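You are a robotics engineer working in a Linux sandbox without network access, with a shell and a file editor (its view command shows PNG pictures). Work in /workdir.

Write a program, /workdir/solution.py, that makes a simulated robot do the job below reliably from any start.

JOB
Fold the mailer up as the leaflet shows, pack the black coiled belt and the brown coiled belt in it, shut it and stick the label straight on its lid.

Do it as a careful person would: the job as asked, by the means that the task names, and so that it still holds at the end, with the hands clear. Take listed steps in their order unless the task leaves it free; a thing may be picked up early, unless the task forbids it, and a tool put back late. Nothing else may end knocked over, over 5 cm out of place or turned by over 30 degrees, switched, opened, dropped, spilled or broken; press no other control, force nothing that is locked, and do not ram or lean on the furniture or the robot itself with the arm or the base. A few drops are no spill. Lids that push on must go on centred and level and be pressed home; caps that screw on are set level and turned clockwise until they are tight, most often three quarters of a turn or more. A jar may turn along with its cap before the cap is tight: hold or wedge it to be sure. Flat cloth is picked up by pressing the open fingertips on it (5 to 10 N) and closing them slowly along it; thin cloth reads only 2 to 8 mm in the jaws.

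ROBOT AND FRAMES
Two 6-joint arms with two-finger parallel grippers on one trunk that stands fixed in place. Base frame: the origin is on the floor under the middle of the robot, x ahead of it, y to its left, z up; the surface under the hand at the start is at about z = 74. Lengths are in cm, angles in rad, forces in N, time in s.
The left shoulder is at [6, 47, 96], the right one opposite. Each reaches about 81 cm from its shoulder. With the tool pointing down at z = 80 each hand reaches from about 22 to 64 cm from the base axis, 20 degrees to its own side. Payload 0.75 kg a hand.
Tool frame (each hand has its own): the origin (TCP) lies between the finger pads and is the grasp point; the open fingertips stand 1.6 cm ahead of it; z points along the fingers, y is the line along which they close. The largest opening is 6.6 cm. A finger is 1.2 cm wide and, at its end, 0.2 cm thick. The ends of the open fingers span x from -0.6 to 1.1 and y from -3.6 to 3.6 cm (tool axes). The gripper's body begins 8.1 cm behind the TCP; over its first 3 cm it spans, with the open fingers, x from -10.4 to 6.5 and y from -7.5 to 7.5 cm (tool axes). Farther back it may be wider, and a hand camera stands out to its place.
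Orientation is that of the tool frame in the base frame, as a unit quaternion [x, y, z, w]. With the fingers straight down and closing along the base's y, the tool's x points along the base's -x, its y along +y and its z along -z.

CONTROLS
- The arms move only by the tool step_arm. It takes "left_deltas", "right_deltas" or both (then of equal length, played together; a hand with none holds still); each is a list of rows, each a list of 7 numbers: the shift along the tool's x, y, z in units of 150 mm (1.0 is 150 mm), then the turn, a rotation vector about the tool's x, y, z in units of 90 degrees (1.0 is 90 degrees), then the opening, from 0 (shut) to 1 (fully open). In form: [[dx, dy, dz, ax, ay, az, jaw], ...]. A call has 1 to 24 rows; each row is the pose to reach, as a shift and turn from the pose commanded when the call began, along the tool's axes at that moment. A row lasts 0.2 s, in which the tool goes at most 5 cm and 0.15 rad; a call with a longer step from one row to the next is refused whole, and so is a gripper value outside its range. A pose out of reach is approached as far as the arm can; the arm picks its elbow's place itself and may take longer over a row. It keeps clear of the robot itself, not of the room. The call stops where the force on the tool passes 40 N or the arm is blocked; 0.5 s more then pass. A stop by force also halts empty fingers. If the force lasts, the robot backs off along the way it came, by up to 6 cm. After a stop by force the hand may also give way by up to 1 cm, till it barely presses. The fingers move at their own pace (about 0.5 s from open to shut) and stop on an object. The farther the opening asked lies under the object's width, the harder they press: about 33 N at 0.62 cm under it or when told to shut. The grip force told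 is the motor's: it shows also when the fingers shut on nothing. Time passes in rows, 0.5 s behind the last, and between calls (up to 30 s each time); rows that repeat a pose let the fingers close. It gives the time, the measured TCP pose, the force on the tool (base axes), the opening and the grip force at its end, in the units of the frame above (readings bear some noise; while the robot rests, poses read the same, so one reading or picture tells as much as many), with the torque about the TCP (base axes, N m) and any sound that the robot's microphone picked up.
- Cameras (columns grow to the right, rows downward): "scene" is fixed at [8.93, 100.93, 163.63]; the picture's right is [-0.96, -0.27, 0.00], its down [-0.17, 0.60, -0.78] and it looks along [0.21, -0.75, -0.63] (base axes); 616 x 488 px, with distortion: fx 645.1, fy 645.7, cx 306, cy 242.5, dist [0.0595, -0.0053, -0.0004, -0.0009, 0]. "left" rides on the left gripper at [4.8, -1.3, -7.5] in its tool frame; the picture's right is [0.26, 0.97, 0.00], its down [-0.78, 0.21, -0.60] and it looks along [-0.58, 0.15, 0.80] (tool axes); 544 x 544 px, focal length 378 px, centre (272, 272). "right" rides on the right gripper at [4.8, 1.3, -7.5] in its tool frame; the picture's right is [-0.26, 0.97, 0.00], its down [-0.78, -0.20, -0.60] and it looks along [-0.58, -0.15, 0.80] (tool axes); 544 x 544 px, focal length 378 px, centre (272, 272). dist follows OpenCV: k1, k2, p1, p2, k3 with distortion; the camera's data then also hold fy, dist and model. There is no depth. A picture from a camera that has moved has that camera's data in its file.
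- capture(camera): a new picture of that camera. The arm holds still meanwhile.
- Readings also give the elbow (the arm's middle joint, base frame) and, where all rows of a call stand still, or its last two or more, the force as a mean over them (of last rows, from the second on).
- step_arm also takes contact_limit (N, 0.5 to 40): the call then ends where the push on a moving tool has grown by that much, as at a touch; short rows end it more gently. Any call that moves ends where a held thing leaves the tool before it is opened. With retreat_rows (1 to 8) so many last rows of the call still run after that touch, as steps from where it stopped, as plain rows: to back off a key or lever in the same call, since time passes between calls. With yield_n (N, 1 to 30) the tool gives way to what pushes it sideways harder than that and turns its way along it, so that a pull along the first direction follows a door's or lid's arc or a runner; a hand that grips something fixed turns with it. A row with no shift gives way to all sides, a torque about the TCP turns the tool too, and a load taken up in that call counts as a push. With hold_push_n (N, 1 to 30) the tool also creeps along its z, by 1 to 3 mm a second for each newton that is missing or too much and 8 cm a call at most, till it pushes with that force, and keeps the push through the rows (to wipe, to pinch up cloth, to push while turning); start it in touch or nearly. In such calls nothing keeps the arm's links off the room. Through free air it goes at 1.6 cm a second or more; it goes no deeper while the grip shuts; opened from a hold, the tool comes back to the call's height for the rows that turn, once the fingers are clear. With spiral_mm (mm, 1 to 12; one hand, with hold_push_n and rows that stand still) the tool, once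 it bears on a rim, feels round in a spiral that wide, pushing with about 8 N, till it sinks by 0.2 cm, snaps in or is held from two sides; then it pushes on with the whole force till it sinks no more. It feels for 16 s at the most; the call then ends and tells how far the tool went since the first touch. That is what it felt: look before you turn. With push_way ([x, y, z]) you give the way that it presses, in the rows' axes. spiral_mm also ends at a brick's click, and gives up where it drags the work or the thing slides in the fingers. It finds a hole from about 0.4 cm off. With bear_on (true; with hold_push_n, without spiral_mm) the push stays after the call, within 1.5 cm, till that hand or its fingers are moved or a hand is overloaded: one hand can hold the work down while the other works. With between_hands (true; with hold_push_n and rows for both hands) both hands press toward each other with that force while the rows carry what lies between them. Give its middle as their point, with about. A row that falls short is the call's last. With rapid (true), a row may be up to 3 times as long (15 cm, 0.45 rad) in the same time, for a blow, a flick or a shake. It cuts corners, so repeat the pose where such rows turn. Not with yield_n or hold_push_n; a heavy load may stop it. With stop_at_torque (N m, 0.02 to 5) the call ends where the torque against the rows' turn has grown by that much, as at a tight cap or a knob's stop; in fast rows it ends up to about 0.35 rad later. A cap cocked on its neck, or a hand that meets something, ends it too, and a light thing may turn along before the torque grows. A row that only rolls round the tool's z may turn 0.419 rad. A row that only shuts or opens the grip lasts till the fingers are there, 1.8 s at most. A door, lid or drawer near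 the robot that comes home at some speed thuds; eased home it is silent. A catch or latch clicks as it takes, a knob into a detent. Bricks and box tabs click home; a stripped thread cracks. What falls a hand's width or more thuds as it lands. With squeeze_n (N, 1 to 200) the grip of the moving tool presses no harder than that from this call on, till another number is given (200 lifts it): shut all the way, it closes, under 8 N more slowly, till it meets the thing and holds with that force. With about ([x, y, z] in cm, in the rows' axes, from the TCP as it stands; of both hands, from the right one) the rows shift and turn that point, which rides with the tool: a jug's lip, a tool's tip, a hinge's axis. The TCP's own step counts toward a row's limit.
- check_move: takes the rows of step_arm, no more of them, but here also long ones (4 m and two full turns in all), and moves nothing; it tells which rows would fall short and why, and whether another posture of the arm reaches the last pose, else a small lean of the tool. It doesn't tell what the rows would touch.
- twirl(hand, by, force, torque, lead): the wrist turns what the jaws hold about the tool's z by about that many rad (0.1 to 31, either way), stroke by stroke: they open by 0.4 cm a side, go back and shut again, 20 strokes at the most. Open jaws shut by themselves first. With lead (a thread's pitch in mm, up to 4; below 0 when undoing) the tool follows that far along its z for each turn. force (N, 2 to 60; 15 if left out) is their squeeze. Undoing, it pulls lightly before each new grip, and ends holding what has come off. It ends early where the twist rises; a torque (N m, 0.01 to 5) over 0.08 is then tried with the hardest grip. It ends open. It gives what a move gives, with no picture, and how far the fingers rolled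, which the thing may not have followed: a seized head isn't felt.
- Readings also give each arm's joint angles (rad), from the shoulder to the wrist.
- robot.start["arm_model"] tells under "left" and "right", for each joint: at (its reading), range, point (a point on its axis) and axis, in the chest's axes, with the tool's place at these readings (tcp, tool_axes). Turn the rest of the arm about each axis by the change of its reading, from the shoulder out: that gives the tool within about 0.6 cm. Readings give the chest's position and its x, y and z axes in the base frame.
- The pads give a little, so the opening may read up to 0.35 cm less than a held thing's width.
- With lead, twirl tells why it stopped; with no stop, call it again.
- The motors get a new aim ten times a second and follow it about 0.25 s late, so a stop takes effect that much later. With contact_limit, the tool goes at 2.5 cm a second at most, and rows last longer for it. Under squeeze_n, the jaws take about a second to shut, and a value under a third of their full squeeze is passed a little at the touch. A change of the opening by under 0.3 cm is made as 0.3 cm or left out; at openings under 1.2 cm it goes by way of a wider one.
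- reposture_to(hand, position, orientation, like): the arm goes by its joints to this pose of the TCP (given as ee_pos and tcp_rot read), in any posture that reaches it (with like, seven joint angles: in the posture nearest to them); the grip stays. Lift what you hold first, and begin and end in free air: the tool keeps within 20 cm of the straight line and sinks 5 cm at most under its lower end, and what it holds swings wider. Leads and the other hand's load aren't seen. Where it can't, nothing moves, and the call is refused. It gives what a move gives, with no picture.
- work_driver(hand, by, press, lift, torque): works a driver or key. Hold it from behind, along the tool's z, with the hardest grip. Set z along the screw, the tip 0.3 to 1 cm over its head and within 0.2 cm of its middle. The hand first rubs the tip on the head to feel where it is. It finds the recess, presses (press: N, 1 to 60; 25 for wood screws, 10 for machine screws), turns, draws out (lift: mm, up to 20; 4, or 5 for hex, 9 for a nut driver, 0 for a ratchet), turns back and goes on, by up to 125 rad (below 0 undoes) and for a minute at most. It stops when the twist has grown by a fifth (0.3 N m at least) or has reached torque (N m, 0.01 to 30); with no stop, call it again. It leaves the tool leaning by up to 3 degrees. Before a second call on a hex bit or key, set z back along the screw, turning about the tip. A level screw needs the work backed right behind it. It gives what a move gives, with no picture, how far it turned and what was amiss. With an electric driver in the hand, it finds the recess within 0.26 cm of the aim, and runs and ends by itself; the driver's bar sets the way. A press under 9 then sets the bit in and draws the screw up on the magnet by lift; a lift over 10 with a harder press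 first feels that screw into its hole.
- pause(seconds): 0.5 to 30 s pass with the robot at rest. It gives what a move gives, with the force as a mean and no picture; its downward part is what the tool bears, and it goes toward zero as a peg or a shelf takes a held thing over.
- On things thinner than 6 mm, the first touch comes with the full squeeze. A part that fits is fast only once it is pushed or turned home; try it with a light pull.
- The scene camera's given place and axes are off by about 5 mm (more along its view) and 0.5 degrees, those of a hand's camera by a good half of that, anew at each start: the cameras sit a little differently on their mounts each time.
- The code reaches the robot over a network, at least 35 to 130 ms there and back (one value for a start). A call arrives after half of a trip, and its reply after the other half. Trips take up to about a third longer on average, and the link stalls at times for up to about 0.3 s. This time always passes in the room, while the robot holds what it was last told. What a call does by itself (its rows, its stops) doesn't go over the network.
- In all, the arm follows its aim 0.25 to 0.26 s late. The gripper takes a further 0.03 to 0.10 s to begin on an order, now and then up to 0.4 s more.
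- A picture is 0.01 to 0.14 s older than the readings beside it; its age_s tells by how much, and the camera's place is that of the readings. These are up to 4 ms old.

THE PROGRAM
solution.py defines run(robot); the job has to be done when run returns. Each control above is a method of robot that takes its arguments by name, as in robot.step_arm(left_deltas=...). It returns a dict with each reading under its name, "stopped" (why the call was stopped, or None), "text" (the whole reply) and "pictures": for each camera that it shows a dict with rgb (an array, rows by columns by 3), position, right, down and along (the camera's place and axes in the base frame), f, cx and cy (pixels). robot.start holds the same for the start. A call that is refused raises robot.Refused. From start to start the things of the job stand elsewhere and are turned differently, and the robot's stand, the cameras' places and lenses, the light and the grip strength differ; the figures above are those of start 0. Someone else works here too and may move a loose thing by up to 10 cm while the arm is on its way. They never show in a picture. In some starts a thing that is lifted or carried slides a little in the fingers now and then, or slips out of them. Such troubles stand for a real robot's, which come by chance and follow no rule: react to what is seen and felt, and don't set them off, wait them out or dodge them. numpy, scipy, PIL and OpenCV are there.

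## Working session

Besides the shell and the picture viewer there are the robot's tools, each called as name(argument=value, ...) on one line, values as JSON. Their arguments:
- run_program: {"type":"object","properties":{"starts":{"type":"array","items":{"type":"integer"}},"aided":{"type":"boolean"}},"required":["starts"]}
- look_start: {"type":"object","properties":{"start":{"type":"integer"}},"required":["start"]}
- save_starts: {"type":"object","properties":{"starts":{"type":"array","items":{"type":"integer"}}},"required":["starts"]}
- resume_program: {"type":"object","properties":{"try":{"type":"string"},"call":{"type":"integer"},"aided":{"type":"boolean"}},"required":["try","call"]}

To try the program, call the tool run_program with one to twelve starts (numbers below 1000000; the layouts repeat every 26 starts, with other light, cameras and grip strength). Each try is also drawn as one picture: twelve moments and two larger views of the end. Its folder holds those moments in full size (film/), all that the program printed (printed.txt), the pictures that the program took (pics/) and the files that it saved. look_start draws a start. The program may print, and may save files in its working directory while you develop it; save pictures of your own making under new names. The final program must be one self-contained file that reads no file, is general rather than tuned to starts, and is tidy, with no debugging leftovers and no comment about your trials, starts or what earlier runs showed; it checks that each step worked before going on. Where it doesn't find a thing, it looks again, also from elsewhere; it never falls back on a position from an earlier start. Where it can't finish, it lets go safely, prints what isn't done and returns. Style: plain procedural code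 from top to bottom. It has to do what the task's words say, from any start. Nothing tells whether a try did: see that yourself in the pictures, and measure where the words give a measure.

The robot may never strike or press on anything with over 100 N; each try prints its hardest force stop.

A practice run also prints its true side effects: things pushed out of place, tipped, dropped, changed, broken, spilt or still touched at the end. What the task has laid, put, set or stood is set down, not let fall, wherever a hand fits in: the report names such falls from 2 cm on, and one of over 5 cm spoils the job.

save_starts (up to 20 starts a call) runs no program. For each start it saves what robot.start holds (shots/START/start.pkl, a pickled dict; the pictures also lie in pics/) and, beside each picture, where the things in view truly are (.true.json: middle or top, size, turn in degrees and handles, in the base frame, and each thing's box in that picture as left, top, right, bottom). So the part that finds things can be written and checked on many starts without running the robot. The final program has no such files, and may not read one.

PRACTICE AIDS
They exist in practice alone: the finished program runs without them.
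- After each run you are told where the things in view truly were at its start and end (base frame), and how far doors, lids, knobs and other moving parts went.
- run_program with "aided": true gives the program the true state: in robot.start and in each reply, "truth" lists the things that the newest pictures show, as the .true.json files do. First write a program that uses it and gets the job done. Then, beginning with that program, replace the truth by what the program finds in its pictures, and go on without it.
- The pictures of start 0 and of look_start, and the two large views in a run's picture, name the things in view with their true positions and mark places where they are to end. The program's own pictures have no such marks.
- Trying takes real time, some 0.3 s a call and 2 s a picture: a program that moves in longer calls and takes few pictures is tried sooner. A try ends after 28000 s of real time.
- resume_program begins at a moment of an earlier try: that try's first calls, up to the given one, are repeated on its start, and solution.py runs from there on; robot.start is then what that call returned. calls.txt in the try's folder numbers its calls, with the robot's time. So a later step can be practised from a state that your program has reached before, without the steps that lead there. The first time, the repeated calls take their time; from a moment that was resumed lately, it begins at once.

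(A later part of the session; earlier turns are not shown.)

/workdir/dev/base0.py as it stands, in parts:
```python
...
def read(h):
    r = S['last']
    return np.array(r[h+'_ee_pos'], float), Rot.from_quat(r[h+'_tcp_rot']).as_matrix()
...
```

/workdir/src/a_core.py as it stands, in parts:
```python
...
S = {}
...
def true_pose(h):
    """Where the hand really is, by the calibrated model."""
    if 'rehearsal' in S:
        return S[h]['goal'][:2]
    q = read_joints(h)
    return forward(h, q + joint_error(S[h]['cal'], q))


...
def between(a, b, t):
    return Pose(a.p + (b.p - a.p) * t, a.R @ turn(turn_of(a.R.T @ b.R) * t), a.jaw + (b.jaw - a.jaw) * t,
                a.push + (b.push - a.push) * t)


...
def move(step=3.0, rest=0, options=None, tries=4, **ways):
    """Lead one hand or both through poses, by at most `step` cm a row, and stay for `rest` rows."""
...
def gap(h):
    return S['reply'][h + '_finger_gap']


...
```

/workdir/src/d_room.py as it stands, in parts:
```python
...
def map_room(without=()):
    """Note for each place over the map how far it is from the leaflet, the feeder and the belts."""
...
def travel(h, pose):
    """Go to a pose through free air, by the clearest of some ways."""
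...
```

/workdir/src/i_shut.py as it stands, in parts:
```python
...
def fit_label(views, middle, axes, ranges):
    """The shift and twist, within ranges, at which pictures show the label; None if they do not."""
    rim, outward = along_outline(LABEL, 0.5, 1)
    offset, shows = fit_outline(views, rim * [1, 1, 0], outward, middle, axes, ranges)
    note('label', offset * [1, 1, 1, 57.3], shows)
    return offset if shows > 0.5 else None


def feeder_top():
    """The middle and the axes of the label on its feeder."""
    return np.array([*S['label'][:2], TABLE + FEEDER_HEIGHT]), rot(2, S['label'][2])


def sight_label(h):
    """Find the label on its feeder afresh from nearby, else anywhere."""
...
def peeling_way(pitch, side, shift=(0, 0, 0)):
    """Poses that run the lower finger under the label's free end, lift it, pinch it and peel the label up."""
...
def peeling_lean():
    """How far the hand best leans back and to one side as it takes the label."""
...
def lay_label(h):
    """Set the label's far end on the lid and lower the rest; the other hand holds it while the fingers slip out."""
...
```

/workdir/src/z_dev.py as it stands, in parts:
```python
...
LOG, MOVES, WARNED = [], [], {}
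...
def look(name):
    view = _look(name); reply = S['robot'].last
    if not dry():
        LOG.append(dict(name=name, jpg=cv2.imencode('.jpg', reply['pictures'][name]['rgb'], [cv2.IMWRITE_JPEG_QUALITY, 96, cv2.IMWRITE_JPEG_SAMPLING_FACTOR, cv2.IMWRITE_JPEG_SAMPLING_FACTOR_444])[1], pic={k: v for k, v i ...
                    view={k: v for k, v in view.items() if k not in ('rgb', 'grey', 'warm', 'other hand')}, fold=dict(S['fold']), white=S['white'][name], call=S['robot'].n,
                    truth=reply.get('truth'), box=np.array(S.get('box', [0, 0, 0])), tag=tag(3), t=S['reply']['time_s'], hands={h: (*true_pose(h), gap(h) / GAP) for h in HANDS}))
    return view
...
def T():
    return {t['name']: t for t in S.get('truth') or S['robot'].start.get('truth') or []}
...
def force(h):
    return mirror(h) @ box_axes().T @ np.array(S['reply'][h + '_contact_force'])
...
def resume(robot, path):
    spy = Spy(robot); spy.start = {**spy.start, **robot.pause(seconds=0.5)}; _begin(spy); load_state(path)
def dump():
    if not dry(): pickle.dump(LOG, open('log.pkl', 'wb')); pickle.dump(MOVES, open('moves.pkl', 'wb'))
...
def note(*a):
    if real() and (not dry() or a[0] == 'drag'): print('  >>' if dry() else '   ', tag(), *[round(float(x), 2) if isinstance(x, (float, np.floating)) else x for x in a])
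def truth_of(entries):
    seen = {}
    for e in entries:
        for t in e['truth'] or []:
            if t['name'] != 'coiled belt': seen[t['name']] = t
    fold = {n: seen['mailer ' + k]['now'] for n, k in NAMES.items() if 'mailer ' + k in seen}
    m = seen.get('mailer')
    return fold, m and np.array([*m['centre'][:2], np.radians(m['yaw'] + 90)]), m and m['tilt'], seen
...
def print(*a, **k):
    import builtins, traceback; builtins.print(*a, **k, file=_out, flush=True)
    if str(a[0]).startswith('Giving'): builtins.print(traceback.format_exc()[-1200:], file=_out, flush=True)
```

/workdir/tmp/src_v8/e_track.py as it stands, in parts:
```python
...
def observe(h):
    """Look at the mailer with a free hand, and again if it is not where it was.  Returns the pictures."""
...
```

```bash
cd /workdir && cat src/a_core.py
```

```text
"""Fold a roll-end mailer, pack two coiled belts in it, shut it and label it.

Lengths are in cm.  The box frame has its origin on the table under the middle of the
mailer's floor, X towards the lid, Y to the left and Z up.
"""
import copy
import re
from collections import namedtuple

import cv2
import numpy as np
from scipy.ndimage import distance_transform_edt, map_coordinates
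from scipy.optimize import least_squares, minimize
from scipy.spatial import cKDTree
from scipy.spatial.transform import Rotation

HANDS = ('left', 'right')
SIDE = {'left': 1, 'right': -1}
OTHER = {'left': 'right', 'right': 'left'}
TABLE = 74.0
X, Y, Z = np.eye(3)
S = {}
# A hand's true place and axes, its opening, and the force that it is to exert (base frame).
Pose = namedtuple('Pose', 'p R jaw push', defaults=[np.zeros(3)])


class Trouble(Exception):
    """A step did not work out."""


# ---------------------------------------------------------------- geometry

def unit(v):
    v = np.asarray(v, float)
    return v / np.linalg.norm(v)


def rot(axis, a):
    c, s = np.cos(a), np.sin(a)
    return np.array([[[1, 0, 0], [0, c, -s], [0, s, c]],
                     [[c, 0, s], [0, 1, 0], [-s, 0, c]],
                     [[c, -s, 0], [s, c, 0], [0, 0, 1]]][axis], float)


def turn(v):
    return cv2.Rodrigues(np.asarray(v, float))[0]


def turn_of(R):
    return Rotation.from_matrix(R).as_rotvec()


def frame(z, y):
    """Tool axes with the fingers along z that close as nearly along y as can be."""
    z = unit(z)
    y = unit(np.asarray(y, float) - z * np.dot(y, z))
    return np.column_stack([np.cross(y, z), y, z])


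def wrap(a):
    return (a + np.pi) % (2 * np.pi) - np.pi


def sin(deg):
    return np.sin(np.radians(deg))


def cos(deg):
    return np.cos(np.radians(deg))


DOWN = frame([0, 0, -1], [0, 1, 0])

# ---------------------------------------------------------------- arm model

UPPER, FORE, WRIST, KINK = 30.594, 30.0, 19.97, 0.1974
STIFFNESS = 100 * np.array([95, 300, 300, 70, 80, 80.0])
GAP = 6.59
TIP_X, TIP_Z = 0.31, 1.65


def shoulder(h):
    return np.array([6.0, 47.0 * SIDE[h], 96.0])


def forward(h, q):
    """TCP and tool axes at these joint angles."""
    waist = rot(2, q[0])
    fore = waist @ rot(1, q[1] + q[2])
    R = fore @ rot(2, q[3]) @ rot(1, q[4]) @ rot(2, q[5])
    upper = waist @ rot(1, q[1] + KINK)
    return shoulder(h) + UPPER * upper[:, 2] + FORE * fore[:, 2] + WRIST * R[:, 2], R


def inverse(h, p, R):
    """Joint angles (first axis) for a pose or an array of poses, elbow up and wrist bent forward."""
    x, y, z = np.moveaxis(p - WRIST * R[..., 2] - shoulder(h), -1, 0)
    d = np.clip(np.sqrt(x * x + y * y + z * z), 1, UPPER + FORE - 1e-3)
    q0 = np.arctan2(y, x)
    q1 = np.arctan2(np.hypot(x, y), z) - KINK - np.arccos((UPPER ** 2 + d * d - FORE ** 2) / (2 * UPPER * d))
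    q2 = np.pi + KINK - np.arccos((UPPER ** 2 + FORE ** 2 - d * d) / (2 * UPPER * FORE))
    E = np.moveaxis(np.broadcast_to(R, (*x.shape, 3, 3)), (-2, -1), (0, 1))
    out, side = np.cos(q0) * E[0] + np.sin(q0) * E[1], np.cos(q0) * E[1] - np.sin(q0) * E[0]
    under, along = np.cos(q1 + q2) * out - np.sin(q1 + q2) * E[2], np.sin(q1 + q2) * out + np.cos(q1 + q2) * E[2]
    return np.array([q0, q1, q2, np.arctan2(side[2], under[2]), np.arccos(np.clip(along[2], -1, 1)),
                     np.arctan2(along[1], -along[0])])


def slack(h, p, R):
    """How far a pose lies inside what the arm does well; below 0 it lies outside."""
    q = inverse(h, p, R)
    reach = np.linalg.norm(p - WRIST * R[..., 2] - shoulder(h), axis=-1)
    return np.min([(59.6 - reach) / 10, 1.15 - q[1], 2.95 - q[2], 2.6 - abs(q[3]), q[4] - 0.15, 2.1 - q[4],
                   2.95 - abs(q[5])], 0)


def joint_error(cal, q):
    """True joint angles minus their readings."""
    e = cal[:6].copy()
    e[1] += cal[12] * (np.sin(q[1] + KINK) - 0.7)
    e[2] += cal[13] * (np.sin(q[1] + q[2]) - 0.9)
    return e


def shoulder_load(q):
    return np.sin(q[1] + KINK) + 0.6 * np.sin(q[1] + q[2])


def sag(q):
    """How far the joints hang below their aim."""
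    return np.array([0, 3.3 + 13 * shoulder_load(q), 5.5, 0, 0, 0]) / 1000


def read_pose(h):
    r = S['reply']
    return np.array(r[h + '_ee_pos'], float), Rotation.from_quat(r[h + '_tcp_rot']).as_matrix()


def read_joints(h):
    return inverse(h, *read_pose(h))


def true_pose(h):
    """Where the hand really is, by the calibrated model."""
    if 'rehearsal' in S:
        return S[h]['goal'][:2]
    q = read_joints(h)
    return forward(h, q + joint_error(S[h]['cal'], q))


# ---------------------------------------------------------------- moving

def begin(robot):
    S.clear()
    S.update(robot=robot, reply=robot.start, fold=dict.fromkeys(PANELS, 0.0), white={}, belts={}, inside={},
             locked=set(), tries={}, failed=[], flat=True, ajar=0, laid=False, stuck=False, clicks=0, effort=0)
    for h in HANDS:
        S[h] = dict(cal=np.zeros(14), goal=Pose(None, None, 1.0), holds=None)
        resync(h)


def resync(h):
    """At the start and after a stop the robot aims at about where the hand is."""
    q = read_joints(h)
    S[h].update(sent=forward(h, q - sag(q)), q=q, way=np.zeros(6), goal=Pose(*true_pose(h), S[h]['goal'].jaw),
                adrift=True)


def anchor(h):
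    """Where the robot's aim is not known exactly, as after a stop or a row that fell short, give it anew as a whole."""
    if not S[h]['adrift']:
        return
    p, R = S[h]['sent']
    try:
        S['reply'] = S['robot'].reposture_to(hand=h, position=p.tolist(), like=S['reply'][h + '_joint angles'],
                                             orientation=Rotation.from_matrix(R).as_quat().tolist())
    except S['robot'].Refused:
        return
    S[h]['adrift'] = False
    for hand in HANDS if S['reply']['stopped'] else ():
        resync(hand)


def command_for(h, pose):
    """What to ask for so that the hand truly gets to a pose and pushes there, for all friction and sag."""
    arm = S[h]
    q = inverse(h, pose.p, pose.R)
    q = q - joint_error(arm['cal'], q - arm['cal'][:6])
    if np.any(pose.push):
        ends = [p + TIP_Z * R[:, 2] for p, R in (forward(h, q + d) for d in 1e-4 * np.eye(7, 6))]
        q = q + (np.array(ends[:6]) - ends[6]) @ pose.push / 1e-4 / STIFFNESS
    arm['way'] = np.clip(arm['way'] + wrap(q - arm['q']) / 0.0015, -1, 1)
    arm['q'] = q
    friction = np.array([2.7, 4.5 + 7 * shoulder_load(q), 7.2, 2, 2.5, 2]) / 1000
    return forward(h, q + friction * arm['way'] - sag(q))


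def between(a, b, t):
    return Pose(a.p + (b.p - a.p) * t, a.R @ turn(turn_of(a.R.T @ b.R) * t), a.jaw + (b.jaw - a.jaw) * t,
                a.push + (b.push - a.push) * t)


def rows_for(a, b, step):
    length, push = np.linalg.norm(b.p - a.p), np.linalg.norm(b.push - a.push)
    return max(1, int(np.ceil(max(length / step, length / 4.2 + push / 4, abs(b.jaw - a.jaw) / 0.5,
                                  np.linalg.norm(turn_of(a.R.T @ b.R)) / min(0.11, 0.1 * step)))))


def shortfall(text):
    return max(map(float, re.findall(r'short by ([\d.]+) cm', text)), default=0)


def send(paths, options):
    """Play lists of up to 24 poses, one a row.  Returns why they were cut short, if so, and the rows played."""
    commands, rows = {}, {}
    for h, path in paths.items():
        p0, R0 = S[h]['sent']
        commands[h] = [command_for(h, pose) for pose in path]
        rows[h + '_deltas'] = [[*(R0.T @ (p - p0) / 15), *(turn_of(R0.T @ R) / (np.pi / 2)),
                                float(np.clip(pose.jaw, 0, 1))] for (p, R), pose in zip(commands[h], path)]
    reply = S['reply'] = S['robot'].step_arm(**rows, **options)
    S['clicks'] += 'click' in str(reply.get('heard'))
    short = {key.split()[0]: str(reply[key]) for key in reply if 'out of reach' in key}
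    cut = reply['stopped'] or ' '.join(short.values())
    row = re.search(r'row (\d+)', cut)
    played = min(int(row.group(1)), len(path)) if row else len(path)
    for h in paths:
        S[h].update(sent=commands[h][played - 1], goal=paths[h][played - 1])
    for h in HANDS:
        if reply['stopped'] or shortfall(short.get(h, '')) > 1 and not np.any(S[h]['goal'].push):
            resync(h)
        S[h]['adrift'] |= h in short
    return cut, played


def move(step=3.0, rest=0, options=None, tries=4, **ways):
    """Lead one hand or both through poses, by at most `step` cm a row, and stay for `rest` rows."""
    ways = {h: way if isinstance(way, list) else [way] for h, way in ways.items()}
    legs = max(len(way) for way in ways.values())
    ways = {h: [S[h]['goal']] + way + [way[-1]] * (legs - len(way)) for h, way in ways.items()}
    paths = {h: [] for h in ways}
    for k in range(legs):
        n = max(rows_for(way[k], way[k + 1], step) for way in ways.values())
        for h, way in ways.items():
            paths[h] += [between(way[k], way[k + 1], (i + 1) / n) for i in range(n)]
    for h, path in paths.items():
        path += [path[-1]] * rest
    if 'rehearsal' in S:
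        for h, path in paths.items():
            S['rehearsal'][h] += path
            S[h]['goal'] = path[-1]
        return
    for first in range(0, len(path), 24):
        idle = {h: S[h]['goal'] for h in HANDS if h not in paths and np.any(S[h]['goal'].push)}
        cut, played = send({h: path[first:first + 24] for h, path in paths.items()}, options or {})
        if cut:
            left = {h: path[first + played - 1:] for h, path in paths.items()}
            return go_on(cut, left, idle, step, options, tries - 1)


def go_on(cut, paths, idle, step, options, tries):
    """A stop takes the push off a resting hand too: put it back, and carry on if the cause is harmless."""
    if not tries:
        raise Trouble(cut)
    stopped = S['reply']['stopped']
    overloaded = [h for h in idle if stopped and f'({h} hand)' in stopped and 'force' in stopped]
    if stopped and idle:
        move(tries=tries, **{h: goal._replace(push=goal.push * (0.8 if h in overloaded else 1))
                             for h, goal in idle.items()})
    if shortfall(cut) > 1.5 or stopped and not overloaded and 'left the tool' not in stopped:
        raise Trouble(cut)
    if all(len(path) > 1 for path in paths.values()):
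        move(step, 0, options, tries, **{h: path[1:] for h, path in paths.items()})


def wait(seconds):
    if 'rehearsal' not in S:
        S['reply'] = S['robot'].pause(seconds=seconds)


def gap(h):
    return S['reply'][h + '_finger_gap']


# ---------------------------------------------------------------- the box frame

def box_axes():
    return rot(2, S['box'][2])


def to_base(point):
    return np.array([*S['box'][:2], TABLE]) + box_axes() @ np.asarray(point, float)


def to_box(point):
    return (np.asarray(point, float) - [*S['box'][:2], TABLE]) @ box_axes()


def tip_in_tool(jaw, finger):
    return np.array([TIP_X, finger * jaw * GAP / 2, TIP_Z])


def mirror(h):
    return np.diag([1.0, SIDE[h], 1.0])


def at(h, point, R, jaw=0.0, finger=0, push=(0, 0, 0)):
    """The pose that puts a fingertip (0: the middle of both) at a point of the box frame.

    All is given as for the left hand, and is mirrored for the right one.
    """
    M = mirror(h)
    R = box_axes() @ M @ R @ M
    return Pose(to_base(M @ point) - R @ tip_in_tool(jaw, SIDE[h] * finger), R, jaw, box_axes() @ M @ push)


def tip(h, finger=0):
    """Where a fingertip is now, in the terms of `at`."""
    p, R = true_pose(h)
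    return mirror(h) @ to_box(p + R @ tip_in_tool(S[h]['goal'].jaw, SIDE[h] * finger))


def leaning(x, y, closing=90):
    """Tool axes of a hand whose wrist leans by so many degrees towards X and Y; it closes at an angle to X."""
    return frame([-np.tan(np.radians(x)), -np.tan(np.radians(y)), -1], [cos(closing), sin(closing), 0])


# ---------------------------------------------------------------- the mailer's panels

CARD = 0.28


def both_sides(half):
    return half + [(x, -y) for x, y in half[::-1]]


def panel_table():
    """For each panel: its parent, a point of its crease, the way it points when flat, and its outline."""
    ear = [(5.5, 8.48), (5.5, 12.7), (5.9, 13.05), (9.25, 13.05), (10.63, 10.7), (10.78, 8.48)]
    wing = [(11.25, 7.7), (11.65, 9.2), (12.25, 10.1), (13.0, 10.9), (14.1, 11.75), (15.4, 12.55), (18.4, 12.55),
            (20.05, 7.7)]
    tuck = [(20.97, 7.2), (24.2, 7.2), (25.0, 7.0), (25.6, 6.55), (26.0, 5.9), (26.1, 5.3)]
    table = {'floor': (None, 0, Z, both_sides([(-5.15, 8.82), (5.15, 8.82)])),
             'front': ('floor', 5.15, -X, both_sides([(-11.0, 1.05), (-11.0, 8.48), (-5.15, 8.48)])),
             'back': ('floor', 5.15, X, both_sides([(5.15, 8.48), (11.06, 8.48)])),
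             'lid': ('back', 11.06, X, both_sides([(11.06, 7.7), (20.97, 7.7)])),
             'tuck': ('lid', 20.97, X, both_sides(tuck))}
    for h, s in SIDE.items():
        for name, parent, crease, outline in (
                ('front ear', 'front', 8.48, [(-x, y) for x, y in ear]), ('back ear', 'back', 8.48, ear),
                ('wing', 'lid', 7.7, wing),
                ('outer', 'floor', 8.82, [(-5.25, 8.82), (-5.25, 14.73), (5.25, 14.73), (5.25, 8.82)]),
                ('top', h + ' outer', 14.73, [(-4.85, 14.73), (-4.85, 15.4), (4.85, 15.4), (4.85, 14.73)]),
                ('inner', h + ' top', 15.4, [(-4.85, 15.4), (-4.55, 20.8), (4.55, 20.8), (4.85, 15.4)])):
            table[h + ' ' + name] = (parent, crease, s * Y, [(x, s * y) for x, y in outline])
    return table


PANELS = panel_table()


def panel_pose(name, fold):
    """The turn and shift that take a panel from where it lay flat to where the creases' angles put it."""
    parent, crease, way, _ = PANELS[name]
    if parent is None:
        return np.eye(3), np.zeros(3)
    R, t = panel_pose(parent, fold)
    hinge, bend = crease * way + CARD / 2 * Z, turn(np.radians(fold.get(name, 0)) * np.cross(way, Z))
    return R @ bend, R @ (hinge - bend @ hinge) + t


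def folded(name, points, fold):
    R, t = panel_pose(name, fold)
    return np.asarray(points, float) @ R.T + t
```

```bash
cd /workdir && cat src/f_hold.py; grep -n "t=16[0-9][0-9]\|label" runs/105_start1017/out.txt | head -20 | cut -c1-200
```

```text
# ---------------------------------------------------------------- holding the mailer

def raised(pose, by):
    return pose._replace(p=pose.p + by * Z, push=np.zeros(3))


def drawn_back(pose, by):
    return pose._replace(p=pose.p - by * pose.R[:, 2], push=np.zeros(3))


def touch_down(h, point, R, jaw, finger=0):
    """Set a fingertip on the surface at a point; returns the height at which it reads there."""
    level = np.array(point, float) + (0.48 * abs(R[2, 0]) + 0.28 * abs(R[2, 1])) * Z
    travel(h, at(h, level + 3 * Z, R, jaw, finger))
    move(**{h: at(h, level + 1.2 * Z, R, jaw, finger)})
    lag = tip(h, finger)[2] - level[2] - 1.2
    for depth in (0.3, 0.6, 0.9):
        move(step=0.4, **{h: at(h, level - (depth + lag) * Z, R, jaw, finger)})
        if tip(h, finger)[2] > level[2] - depth + 0.12 or 'rehearsal' in S:
            break
    note('touch', lag, depth, tip(h, finger)[2] - level[2]) if depth > 0.3 else 0
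    return tip(h, finger)[2]


def hold(h, point, R, force, jaw=0.0):
    """Press the mailer on the table with the fingertips."""
    if not S[h]['holds']:
        level = touch_down(h, point, R, jaw)
        move(**{h: at(h, [*point[:2], level], R, jaw, push=-force * Z)})
        S[h]['holds'] = 'press'


def lift_off(h, height=3.0):
    goal, S[h]['holds'] = S[h]['goal'], None
    move(**{h: [raised(goal, 0), raised(goal, 1), raised(goal, height)]})


def pinch(h, pose, jaw, run):
    """Come along the fingers to a pose, with them so far open, and shut them."""
    travel(h, drawn_back(pose._replace(jaw=jaw), run))
    move(step=1.2, rest=2, **{h: [pose._replace(jaw=jaw), pose]})
    S[h]['holds'] = 'pinch'


def let_go(h, jaw, run=5):
    goal, S[h]['holds'] = drawn_back(S[h]['goal'], 0), None
    move(**{h: [goal, goal._replace(jaw=jaw), goal._replace(jaw=jaw), drawn_back(goal._replace(jaw=jaw), run)]})


def grip_side_wall(h):
    """Hold the mailer by a finished side wall."""
    if S[h]['holds'] != 'pinch':
        pinch(h, at(h, [-1.3, 8.48, 4.5], leaning(-44, 0)), 0.5, 6)
        move(**{h: S[h]['goal']._replace(push=-20 * Z)})


def release(h):
    if S[h]['holds'] == 'pinch':
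        let_go(h, 0.5, 6)
    elif S[h]['holds'] == 'belt':
        put_back_belt(h)
    elif S[h]['holds'] == 'press':
        lift_off(h)


# ---------------------------------------------------------------- shifting the mailer

def sliding_push(h, a, b):
    """The push of a fingertip that slides the mailer from a to b; an arm that draws in needs more of it."""
    way = (b - a) / max(1, np.linalg.norm(b - a))
    return (0.3 * way - Z) * (17 - 4 * way @ unit((a - shoulder(h)) * [1, 1, 0]))


def carry(place):
    """Take the mailer along with the hands that hold it."""
    boxes, ways = np.linspace(S['box'], place, 7), {}
    for h in HANDS:
        if S[h]['holds']:
            goal = S[h]['goal']
            points = carried(goal.p[None], boxes)[:, 0]
            push = sliding_push(h, points[0], points[-1]) * (S[h]['holds'] == 'press')
            ways[h] = [Pose(p, rot(2, box[2] - boxes[0, 2]) @ goal.R, goal.jaw, push) for p, box in zip(points, boxes)]
            if S[h]['holds'] == 'pinch':
                ways[h].append(ways[h][-1]._replace(push=goal.push))
    S['box'] = place
    move(step=0.9, **ways)


def drag(place):
    """Slide and turn the mailer with a fingertip of each hand pressed on its flat parts, if there is room for them."""
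    for h in HANDS:
        release(h)
        park(h)
    path, card = np.linspace(S['box'], place, 7), mailer_points()
    walls = cKDTree(card[card[:, 2] > TABLE + 1])

    def cost(h, point, R):
        pose = at(h, point, R)
        points = hand_points(pose)[::2]
        swept = carried(points, path)
        return (strain_at(h, [pose, raised(pose, 4)], path).max() + cramp(hand_gap(swept).min(), 2)
                + 0.1 * lack(trunk_gap(swept).min(), 5) + cramp(edge_gap(carried(pose.p[None], path)).min(), 3.5)
                + cramp(walls.query(points, distance_upper_bound=2)[0].min(), 2) + 0.3 * (R[2, 2] + 1) + 1 / point[1]
                + cramp((SIDE[h] * to_box(points)[:, 1]).min(), 1.5))
    grips = {h: min(((h, [x, y, CARD], leaning(ahead, aside, closing))
                     for x in (-3, 0, 3) for y in (6.5, 12, 18)[:3 if angle(h, 'outer') + angle(h, 'inner') < 10 else 1]
                     for ahead in (-25, -8, 10) for aside in (0, 15, 30) for closing in range(-135, 181, 45)),
                    key=lambda grip: cost(*grip)) for h in HANDS}
    note('drag', *[(grip[1][:2], round(cost(*grip), 1)) for grip in grips.values()])
    if max(cost(*grip) for grip in grips.values()) > 8:
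        return False
    for grip in grips.values():
        hold(*grip, 15)
    carry(place)
    for _ in range(3):
        lags = {h: (S[h]['goal'].p - true_pose(h)[0]) * [1, 1, 0] for h in HANDS}
        if max(map(np.linalg.norm, lags.values())) > 0.45:
            move(rest=1, **{h: S[h]['goal']._replace(push=S[h]['goal'].push + 2 * lags[h].clip(-1, 1)) for h in HANDS})
    note('lags', *[to_box(S[h]['goal'].p) - to_box(true_pose(h)[0]) for h in HANDS], *[S[h]['goal'].push for h in HANDS])
    for h in HANDS:
        lift_off(h, 4)
    park('right')
    return True


def make_room(*steps, rounds=3):
    """Shift the mailer, if need be, to where some steps can be done."""
    if 'rehearsal' in S and not S['rehearsal']['sliding']:
        return
    for _ in range(rounds):
        place = best_place(steps, [(fold_the_rest if S['locked'] else fold_first_corner,)])[1]
        if place is S['box']:
            return
        holder = next((h for h in HANDS if S[h]['holds'] == 'pinch'), None)
        if 'rehearsal' in S:
            for S['box'] in np.linspace(S['box'], place, 7):
                S['rehearsal']['card'].append(mailer_points())
            return
        if holder:
            park(OTHER[holder])
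            carry(place)
        elif not drag(place):
            return
        observe(OTHER[holder or 'right'])


def take_over(h):
    """Let this hand alone hold the mailer, by its side wall."""
    if S[h]['holds'] != 'pinch':
        make_room((release, OTHER[h]), (grip_side_wall, h))
        release(OTHER[h])
        grip_side_wall(h)
        observe(OTHER[h])


# ---------------------------------------------------------------- bending panels

def own(h, name):
    """A panel's full name; of a pair, the one on this hand's side is meant."""
    return name if name in PANELS else h + ' ' + name


def angle(h, name):
    return S['fold'][own(h, name)]


def bent(h, fold):
    return {**S['fold'], **{own(h, name): a for name, a in fold.items()}}


def expect(h, fold):
    S['fold'] = bent(h, fold)


def spot(h, name, point, fold):
    """Where a point of the flat blank is at these crease angles, in the terms of `at`."""
    return mirror(h) @ folded(own(h, name), mirror(h) @ point, bent(h, fold))


def axes(h, name, fold):
    """How a panel is turned at these crease angles, in the terms of `at`."""
    return mirror(h) @ panel_pose(own(h, name), bent(h, fold))[0] @ mirror(h)


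def bend(h, folds, pose_for, step=1.5):
    """Move the hand as `pose_for` says while the creases go through these angles."""
    way, last = [], {name: angle(h, name) for fold in folds for name in fold}
    for fold in folds:
        stages = [{name: a + u * (fold.get(name, a) - a) for name, a in last.items()} for u in np.arange(1, 7) / 6]
        way, last = way + [pose_for(stage) for stage in stages], stages[-1]
    expect(h, last)
    move(step=step, **{h: way})


def pinched(h, name, point, R):
    """For `bend`: the shut hand keeps its place and its axes on a panel."""
    return lambda fold: at(h, spot(h, name, point, fold), axes(h, name, fold) @ R)


def pitched(out, pitch, finger, side=0):
    """Tool axes that close along `out` and lean that way, with the given finger as the outer one."""
    along = out * sin(pitch) + Z * cos(pitch)
    return frame(-along * cos(side) - np.cross(Z, out) * sin(side), finger * (out * cos(pitch) - Z * sin(pitch)))


def pry(h, foot, out, reach, finger, top, force):
    """Bend a flat panel up to an angle with a fingertip that presses on its edge, so that it stays a little raised.

    `foot` lies under the crease, and the edge lies `reach` from it along `out`.  The finger pushes towards the
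    other hand, which braces itself against it, so that the mailer neither turns nor slides.
    """
    foot, R = np.array([*foot, 0.0]), pitched(out, 9, finger)
    foot = foot + touch_down(h, foot + (reach + 0.8) * out, R, 0.7, finger) * Z
    other = S[OTHER[h]]['goal']
    held, across = mirror(h) @ to_box(other.p + other.R @ tip_in_tool(0, 0)) - foot, np.cross(Z, out)
    skew = held @ across / (reach - held @ out) * across

    def radial(a):
        return cos(a) * out + sin(a) * Z

    def on_arc(a, r, push=(0, 0, 0)):
        return at(h, foot + r * radial(a), R, 0.7, finger, push)

    def radius():
        d = tip(h, finger) - foot
        return np.hypot(d[2], d @ out)
    braced = other._replace(push=other.push + max(5, force - 9) * box_axes() @ mirror(h) @ (out - skew))
    move(step=0.3, **{h: [on_arc(0, reach - 0.1, f * (skew - out) - 10 * Z) for f in (force / 2, force)],
                      OTHER[h]: [other, braced]})
    edge = radius()
    for a in np.linspace(0, top, int(top / 11) + 1)[1:]:
        push = 3 * radial(a + 90) + force * np.interp(a, [38, 80], [1, 0.45]) * (cos(a) * skew - radial(a))
        move(step=0.25, rest=2, **{h: on_arc(a, edge - 0.1, push)})
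        if radius() < reach - 0.8:
            break
    note('pry', edge - reach, a, radius() - edge)
    move(step=1, **{h: [on_arc(a, edge + 0.3), on_arc(a, edge + 1.3), on_arc(35, reach + 2.5)], OTHER[h]: other})


def scoop(h, foot, out, reach, finger, pitch, depth, side=0):
    """Run the outer finger under a lifted edge and raise the panel till it lies on the pad.

    The leaning fingertip leaves the table as soon as it is under the edge, or it would dig in.
    """
    foot, R = np.array([*foot, 0.0]), pitched(out, pitch, finger, side)
    level = touch_down(h, foot + (reach + 0.8) * out, R, 1.0, finger)
    along = sin(pitch) * out + cos(pitch) * Z
    way = [at(h, foot + (reach - 0.3) * out + level * Z, R, 1.0, finger, 2 * (S['effort'] - 1) * Z)]
    for a in np.linspace(0, 90 - pitch, 7)[1:]:
        edge = foot + reach * (cos(a) * out + sin(a) * Z) + CARD / 2 * Z
        under = min(depth, (edge[2] - level) / cos(pitch))
        point = edge - under * along - 0.4 * (1 - a / (90 - pitch)) * out
        way.append(at(h, [*point[:2], max(point[2], level + 0.3)], R, 1.0, finger))
    move(step=0.6, **{h: way})


def do(h, holding, step, done, *later):
    """Unless it is done already: make room for a step, do it while the other hand holds, and see that it has worked."""
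    S['effort'] = min(S['tries'].get((step.__name__, h), 0), 3)
    if done():
        return
    make_room((holding, OTHER[h]), (step, h), *((step, h) for step in later))
    holding(OTHER[h])
    S['tries'][step.__name__, h] = S['effort'] + 1
    step(h)
    observe(h)
    if not done():
        raise Trouble(step.__name__.replace('_', ' ') + ' did not work')


63:  >> press_label ('left',) [42.   8.2 14.8] 0.0
82:label_lid/stick_label t=1602 #585 | rw=98  ERR:lw=89/98
83:    sight_label/fit_label label [0.12 0.   0.   1.43] 0.9
84:    stick_label/peel_label lean (36, -5)
85:    peel_label/fit_label label [ 0.3   0.12 -0.07  0.  ] 0.97
86:lay_label/sight_held_label t=1631 #597 | tuck=64  ERR:tuck=64/88 ERR:lw=88/98
87:    label [-0.29 -1.33 11.4 ] 0 34 [83.2, 87.6]
88:    sight_held_label/fit_label label [-1.35  0.12  0.16 -1.07] 0.79
89:  ** stick_label/lay_label t=1654 heard : thud
90:  ** stick_label/lay_label t=1654 stopped in row 9 (left hand) : the force on the tool passed its limit at 99 N (the readings are from 
93:    press_label/touch_down touch -0.07 0.9 -0.82
94:    press_label/touch_down touch -0.02 0.9 -0.89
95:    press_label/touch_down touch 0.1 0.9 -1.07
96:label_lid/stick_label t=1708 #637 |   AGREE -0.17 BOXERR [-17.8  27.5 -13.2] tilt 174
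97:    label [  8.73 -15.63   0.  ] 27 180 [74.0, 74.1]
98:label_lid/stick_label t=1719 #641 |   AGREE -0.19 BOXERR [-17.8  27.5 -13.2] tilt 174
99:    label [  8.73 -15.63   0.  ] 27 180 [74.0, 74.1]
100:label_lid/stick_label t=1731 #645 |   AGREE -0.16 BOXERR [-17.8  27.5 -13.2] tilt 174
101:    label [  8.73 -15.63   0.  ] 27 180 [74.0, 74.1]
102:label_lid/stick_label t=1743 #649 |   AGREE -0.16 BOXERR [-17.8  27.5 -13.2] tilt 174
```

```bash
cd /workdir && cat > tmp/job.py <<'EOF'
def pk(what, cams=('right',)):
    for c in cams: look(c)
    seen = truth_of(LOG[-len(cams):])[3]
    t = seen.get('label')
    p, R = true_pose('right')
    if t: print('  pk', what, '#%d' % S['robot'].n, 'label in tool', R.T @ (np.array(t['centre']) + [*S['gauge'][:2], 0] - p), 'tilt', t['tilt'], t['foot_top_z'], 'gap', gap('right'), 'F', force('right'), force('left'))
    else: print('  pk', what, '#%d' % S['robot'].n, 'no label')
def peel_label(h):
    sight_label(h)
    map_room()
    S['peeled'] = peeling_lean()
    note('lean', S['peeled'])
    travel(h, peeling_way(*S['peeled'])[0])
    offset = fit_label([look(h)], *feeder_top(), (1.2, 1.2, 1.2, 0))
    print('true label', T()['label'], 'mine', S['label'], 'gauge', S['gauge'])
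    *taking, free, clear = peeling_way(*S['peeled'], np.zeros(3) if offset is None else offset[:3])
    for k, pose in enumerate(taking):
        move(step=0.5, **{h: pose}); pk('take%d' % k)
    S[h].update(holds='label', took=taking[-1])
    for u in (0.25, 0.5, 1):
        move(step=0.5, **{h: between(taking[-1], free, u)}); pk('free%.2f' % u)
    move(step=1, **{h: clear}); pk('clear')
def run(robot):
    try:
        resume(robot, '/workdir/runs/105_start1017/s585.pkl')
        peel_label('right')
        lay_label('right')
        observe('left')
    except Trouble as e: print('TROUBLE', e)
    finally: dump(); import builtins; builtins.print(open('out.txt').read())
EOF
./build.sh tmp/job.py; cat src/e_track.py | sed -n 150,248p
```

```text
    found, (nx, ny) = found.reshape(len(pixels), 2, -1, 4), np.moveaxis(n, 2, 0)[:, :, None]
    across = found[..., 0] * nx * nx + found[..., 1] * nx * ny + found[..., 2] * ny * ny
    return (weights * (np.tanh(across) - CHANCE_EDGE * found[..., 3])).sum((1, 2))


def fit_mailer(views, expected):
    """The state that best explains some pictures and is not needlessly far from the expected one."""
    scale = np.r_[0.3, 0.3, 0.02, [4] * len(CREASES), [3] * 2 * len(views)]
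    low, high = (np.r_[[-np.inf * s] * 3, [limits(name)[k] for name in CREASES], [-12 * s] * 2 * len(views)]
                 for k, s in enumerate((1, -1)))

    def shifts(states):
        return states[:, ANGLES.stop:].reshape(len(states), -1, 2).transpose(1, 0, 2)

    def surprise(states):
        off = ((states - expected) / scale) ** 2
        return (0.1 * np.log1p(off[:, :3].sum(1)) + 0.8 * np.log1p(off[:, ANGLES] / 2).sum(1)
                + off[:, ANGLES.stop:].sum(1))

    def score(states, blur=None):
        frames = panel_frames(states)
        heights = np.einsum('kpj,pj->kp', frames[0][:, :, 2], MIDDLES) + frames[1][..., 2]
        total = -surprise(states) - 100 * lack(heights, TABLE).sum(1)
        for view, shift in zip(views, shifts(states)):
            total += AREA_WEIGHT * outline_score(view, frames, shift)
            if blur:
                total += edge_score(view, frames, shift, edge_weights(view, frames), blur)
        return total

    def scan(state, columns, values, blur=None):
        states = np.tile(state, (len(values) + 1, 1))
        states[1:, columns] = values
        states = np.unique(np.clip(states, low, high), axis=0)
        return states[score(states, blur).argmax()]

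    def polish(state, blur):
        weights = [edge_weights(view, panel_frames(state[None])) for view in views]
        nudges = 0.06 * blur * np.vstack([np.zeros(len(state)), np.eye(len(state)), -np.eye(len(state))])

        def loss(x):
            states = (x + nudges) * scale
            frames = panel_frames(states)
            losses = surprise(states) - sum(edge_score(view, frames, shift, weight, blur)
                                            for view, shift, weight in zip(views, shifts(states), weights))
            return losses[0], (losses[1:len(x) + 1] - losses[len(x) + 1:]) / (0.12 * blur)
        bounds = np.clip(state / scale + np.array([[-blur], [blur]]), low / scale, high / scale).T
        return scale * minimize(loss, state / scale, jac=True, bounds=bounds, options=dict(maxfun=14)).x

    state = np.clip(expected, low, high)
    for n, size in ((6, 2.0), (3, 0.7), (2, 0.25)):
        grid = np.mgrid[-n:n + 1, -n:n + 1, -3:4].reshape(3, -1).T * [1, 1, 0.06] * size
        state = scan(state, [0, 1, 2], state[:3] + grid)
    state = polish(polish(state, 5), 2.5)
    for _ in range(3):
        before = state
        for name, shapes in (('lid', LID_SHAPES), ('left outer', SIDE_SHAPES), ('right outer', SIDE_SHAPES)):
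            state = scan(state, 3 + CREASES.index(name) + np.arange(shapes.shape[1]), shapes, 5)
        for k in range(ANGLES.start, ANGLES.stop):
            state = scan(state, [k], np.arange(low[k], high[k], 4)[:, None], 2.5)
        state = polish(state, 2.5)
        if abs(state - before)[ANGLES].max() < 5:
            break
    return polish(state, 1)


def agreement(views, state):
    """How well the edges that should show in some pictures do so: 0 is no better than chance."""
    frames, found, wanted = panel_frames(state[None]), 0, 20
    for view, shift in zip(views, state[ANGLES.stop:].reshape(-1, 1, 2)):
        weights = edge_weights(view, frames)
        found += edge_score(view, frames, shift, weights, 1)[0]
        wanted += (weights * sample(view['edges'][1][..., 3], edge_pixels(view, frames, shift)[0])).sum()
    return found / wanted


def track(views):
    """Bring the mailer's place and its creases' angles up to date, if some pictures show it well."""
    for view in views:
        read_card(view)
    state = fit_mailer(views, np.r_[S['box'], [S['fold'][name] for name in CREASES], np.zeros(2 * len(views))])
    if agreement(views, state) > 0.1:
        S['box'], S['fold'] = state[:3], {**S['fold'], **dict(zip(CREASES, state[ANGLES]))}
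        return True


def observe(h):
    """Look at the mailer with a free hand, and again if it is not where it was.  Returns the pictures."""
    seen = True
    for _ in range(0 if 'rehearsal' in S else 4):
        was, middle, distance = S['box'], to_base([1, 3 * SIDE[h], 4]), 31 if seen else 44
        views = [watch(h, middle, box_axes() @ mirror(h) @ way, distance)
                 for way in ([-0.42, 0.2, 0.88], [-0.12, 0.74, 0.66])]
        seen = track(views)
        if seen and np.linalg.norm((S['box'] - was) * [1, 1, 12]) < 5:
            return views
    if 'rehearsal' not in S:
        raise Trouble('the mailer is not seen clearly')
```

resume_program(try="105_start1017", call=585, aided=true)

```text
start 1017: the program ran to its end; ended at 1689 s after 47 calls; force stops 0; side effects: none; picture: runs/106_start1017/film.png
truly, at the start (base frame, cm): mailer middle [34.5, -0.2, 74.1], turned -122.0 degrees; coiled belt middle [57.8, 29.9, 74.9], turned -177.0 degrees; mailer inside top [34.8, -0.4, 74.3], turned -122.0 degrees; coiled belt middle [34.8, 22.9, 74.9], turned 113.0 degrees; label middle [34.4, -30.5, 81.5], turned -71.0 degrees; mailer right back ear middle [35.6, -13.5, 74.1], turned to 0.0 degrees (shut 90.0, open 0.0); mailer right outer wall middle [28.3, -10.2, 74.1], turned to -0.0 degrees (shut 90.0, open 0.0); mailer right wall top middle [26.5, -13.0, 74.1], turned to -0.0 degrees (shut 90.0, open 0.0); mailer back wall middle [41.4, -4.5, 74.1], turned to -0.0 degrees (shut 90.0, open 0.0); mailer right inner wall middle [24.8, -15.7, 74.1], turned to -0.0 degrees (shut 90.0, open 0.0); mailer right lid wing middle [42.9, -17.0, 74.1], turned to 0.0 degrees (shut 90.0, open 0.0); mailer right front ear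 middle [22.1, -5.1, 74.1], turned to -0.0 degrees (shut 90.0, open 0.0); label feeder middle [38.5, -29.1, 77.7], turned -71.0 degrees; mailer lid middle [48.1, -8.6, 74.1], turned to -0.0 degrees (shut 90.0, open 0.0); mailer front wall middle [27.6, 4.1, 74.1], turned to 0.0 degrees (shut 90.0, open 0.0); mailer left back ear middle [46.9, 4.8, 74.1], turned to 0.0 degrees (shut 90.0, open 0.0)
truly, at the end (base frame, cm): label middle [43.2, 6.6, 80.0], turned -74.0 degrees; mailer left wall top middle [40.5, 17.0, 80.0], turned to 93.4 degrees (shut 90.0, open 0.0); mailer left outer wall middle [40.4, 17.3, 77.1], turned to 89.5 degrees (shut 90.0, open 0.0); mailer left lid wing middle [40.9, 15.9, 77.7], turned to 98.0 degrees (shut 90.0, open 0.0); coiled belt middle [43.4, 35.8, 74.9], turned -130.0 degrees; mailer lid middle [42.6, 8.7, 79.8], turned to 91.4 degrees (shut 90.0, open 0.0); mailer front wall middle [37.5, 7.5, 77.1], turned to 89.2 degrees (shut 90.0, open 0.0); mailer tuck flap middle [37.8, 7.6, 77.0], turned to 88.2 degrees (shut 90.0, open 0.0); mailer back wall middle [47.5, 9.9, 77.1], turned to 91.2 degrees (shut 90.0, open 0.0); label feeder middle [38.5, -29.1, 77.7], turned -71.0 degrees; mailer right wall top middle [44.6, 0.5, 80.0], turned to 94.7 degrees (shut 90.0, open 0.0); mailer right inner wall middle [44.5, 0.8, 77.1], turned to 84.6 degrees (shut 90.0, open 0.0); mailer right outer wall middle [44.7, 0.1, 77.1], turned to 89.6 degrees (shut 90.0, open 0.0)
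truly, parts that move: mailer right back ear turns from 90 (shut) to 0 (open) degrees: 0 at the start, -14.7 to 153.2 on the way, 89.5 at the end; mailer right outer wall turns from 90 (shut) to 0 (open) degrees: -0 at the start, -10.1 to 90.4 on the way, 89.6 at the end; mailer right wall top turns from 90 (shut) to 0 (open) degrees: -0 at the start, -0.4 to 98.4 on the way, 94.7 at the end; mailer back wall turns from 90 (shut) to 0 (open) degrees: -0 at the start, -0 to 143.1 on the way, 91.2 at the end; mailer right inner wall turns from 90 (shut) to 0 (open) degrees: -0 at the start, -0 to 110 on the way, 84.6 at the end; mailer right lid wing turns from 90 (shut) to 0 (open) degrees: 0 at the start, -1.8 to 165.9 on the way, 98.5 at the end; mailer right front ear turns from 90 (shut) to 0 (open) degrees: -0 at the start, -26.9 to 134.4 on the way, 89.4 at the end; mailer lid turns from 90 (shut) to 0 (open) degrees: -0 at the start, -7.5 to 91.5 on the way, 91.4 at the end
    sight_label/fit_label label [0.12 0.   0.   1.43] 0.89
    peel_label lean (36, -5)
    peel_label/fit_label label [ 0.3   0.09 -0.06  0.  ] 0.95
true label {'name': 'label', 'centre': [34.4, -30.5, 81.5], 'size': [6.0, 8.0, 0.0], 'yaw': -71.0, 'tilt': 0, 'foot_top_z': [81.5, 81.6]} mine [ 33.61 -30.46   0.34] gauge [-0.77 -0.11  0.  ]
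  pk take0 #591 label in tool [ 0.64 -1.53  5.1 ] tilt 0 [81.5, 81.6] gap 4.9 F [-3.37  1.12  0.5 ] [-0.46  0.22  0.6 ]
  pk take1 #593 label in tool [ 0.64 -1.36  1.98] tilt 0 [81.5, 81.6] gap 4.9 F [-3.61  2.09  2.  ] [-0.78 -0.22  1.2 ]
  pk take2 #595 label in tool [ 0.52 -0.52  2.41] tilt 0 [81.5, 81.6] gap 4.9 F [-0.75 -1.12 -2.4 ] [-0.07  0.53  0.8 ]
  pk take3 #597 label in tool [ 0.5  -0.26  2.77] tilt 0 [81.5, 82.5] gap 4.9 F [-1.62 -0.51 -2.5 ] [ 0.19 -0.05 -0.8 ]
  pk take4 #599 label in tool [ 0.48 -1.15  2.7 ] tilt 0 [81.5, 83.4] gap 2.0 F [ 4.03 -2.5  -2.7 ] [-0.53 -0.07 -0.3 ]
  pk take5 #601 label in tool [ 0.57 -1.97  2.74] tilt 0 [81.5, 83.7] gap 0.02 F [ 4.56 -1.75  1.4 ] [-0.22 -0.05  0.  ]
  pk free0.25 #603 label in tool [ 0.44 -1.51  3.22] tilt 23 [81.5, 85.0] gap 0.02 F [-0.34 -0.29 -1.9 ] [ 0.07 -0.12  0.9 ]
  pk free0.50 #605 label in tool [ 0.37 -0.98  3.57] tilt 36 [81.5, 86.4] gap 0.02 F [-0.22  0.87 -1.9 ] [-0.7  -0.75  0.8 ]
  pk free1.00 #607 label in tool [0.32 0.19 3.84] tilt 57 [82.7, 89.4] gap 0.02 F [ 1.21  0.51 -1.8 ] [0.36 1.04 0.1 ]
  pk clear #609 label in tool [0.34 0.24 3.76] tilt 57 [86.4, 93.1] gap 0.02 F [-0.61 -0.46 -4.2 ] [ 0.51 -0.44 -0.1 ]
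lay_label/sight_held_label t=1639 #614 | tuck=63  ERR:tuck=63/88 ERR:lw=88/98
    label [ 0.17 -1.34 11.  ] 0 35 [82.8, 87.2]
    sight_held_label/fit_label label [-0.78  0.25  0.17 -1.79] 0.79
 t=1689 #631 | tuck=85 
    label [ 0.13 -2.1   6.  ] 2 3 [79.8, 80.2]
```

```bash
cd /workdir && cat tmp/dry_new.txt | cut -c1-250; echo; cat tmp/dry_old.txt | cut -c1-250; cat dev/pics.py; python3 dev/pics.py 106_start1017 591 593 595 597 599 601 603 605 607
```

```text
0  ** anchor anchor/reposture_to ** anchor anchor/reposture_to
1  ** anchor anchor/reposture_to ** anchor anchor/reposture_to
2 ROr lift_side_wall/scoop/touch_down 0.60 x1 ** anchor anchor/reposture_to ** anchor anchor/reposture_to
3  ** anchor anchor/reposture_to ** anchor anchor/reposture_to
4 ROl lift_side_wall/scoop/touch_down 0.50 x1 ** anchor anchor/reposture_to ** anchor anchor/reposture_to
5  ** anchor anchor/reposture_to ** anchor anchor/reposture_to
6  ** anchor anchor/reposture_to ** anchor anchor/reposture_to
7 CA raise_back_wall/drag/carry 0.20 x1 ** anchor anchor/reposture_to ** anchor anchor/reposture_to
8  ** anchor anchor/reposture_to ** anchor anchor/reposture_to
9 ROr stick_label/peel_label/travel 0.40 x1 ** anchor anchor/reposture_to ** anchor anchor/reposture_to
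10  ** anchor anchor/reposture_to ** anchor anchor/reposture_to
11  ** anchor anchor/reposture_to ** anchor anchor/reposture_to
12  ** anchor anchor/reposture_to ** anchor anchor/reposture_to
13  ** anchor anchor/reposture_to ** anchor anchor/reposture_to
14  ** anchor anchor/reposture_to ** anchor anchor/reposture_to
15  ** anchor anchor/reposture_to ** anchor anchor/reposture_to
16 ROl lift_side_wall/scoop/touch_down 0.50 x1 ** anchor anchor/reposture_to ** anchor anchor/reposture_to
17 ROr stick_label/peel_label/travel 0.40 x1 ** anchor anchor/reposture_to ** anchor anchor/reposture_to
18  ** anchor anchor/reposture_to ** anchor anchor/reposture_to
19  ** anchor anchor/reposture_to ** anchor anchor/reposture_to
20  ** anchor anchor/reposture_to ** anchor anchor/reposture_to
21  ** anchor anchor/reposture_to ** anchor anchor/reposture_to
22 ROl lift_side_wall/scoop/touch_down 0.20 x1; ROr stick_label/peel_label/travel 0.50 x1 ** anchor anchor/reposture_to ** anchor anchor/reposture_to
23  ** anchor anchor/reposture_to ** anchor anchor/reposture_to
24  ** anchor anchor/reposture_to ** anchor anchor/reposture_to
25 SLl press_label/touch_down/travel 0.01 x1 ** anchor anchor/reposture_to ** anchor anchor/reposture_to

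0  ** anchor anchor/reposture_to ** anchor anchor/reposture_to
1 
2 ROr lift_side_wall/scoop/touch_down 0.60 x1 ** anchor anchor/reposture_to ** anchor anchor/reposture_to
3 
4 ROl lift_side_wall/scoop/touch_down 0.60 x1
5 
6 
7  ** anchor anchor/reposture_to ** anchor anchor/reposture_to
8 
9 ROr stick_label/peel_label/travel 0.40 x1
10 
11 ROl lift_side_wall/scoop/touch_down 0.50 x1
12 
13 
14 
15 
16  ** anchor anchor/reposture_to ** anchor anchor/reposture_to
17 ROr stick_label/peel_label/travel 0.40 x1
18 
19 
20 
21 
22 ROl lift_side_wall/scoop/touch_down 0.20 x2; ROr stick_label/peel_label/travel 0.50 x1
23 
24 
25 
"""python3 dev/pics.py RUN CALL... : logged pictures at or before these calls"""
exec(open('/workdir/dev/lib.py').read())
L=load_log(sys.argv[1]); tiles=[]
for c in sys.argv[2:]:
    e=[e for e in L if e['call']<=int(c)][-1]; im=raw(e).copy(); im=np.uint8(255*(im/255.)**0.8)
    cv2.putText(im,'%d %s'%(e['call'],e['tag'][-30:]),(4,16),0,0.5,(255,255,0),1); tiles.append(cv2.resize(im,(420,420),interpolation=cv2.INTER_AREA))
sheet(tiles,min(3,len(tiles)))
```

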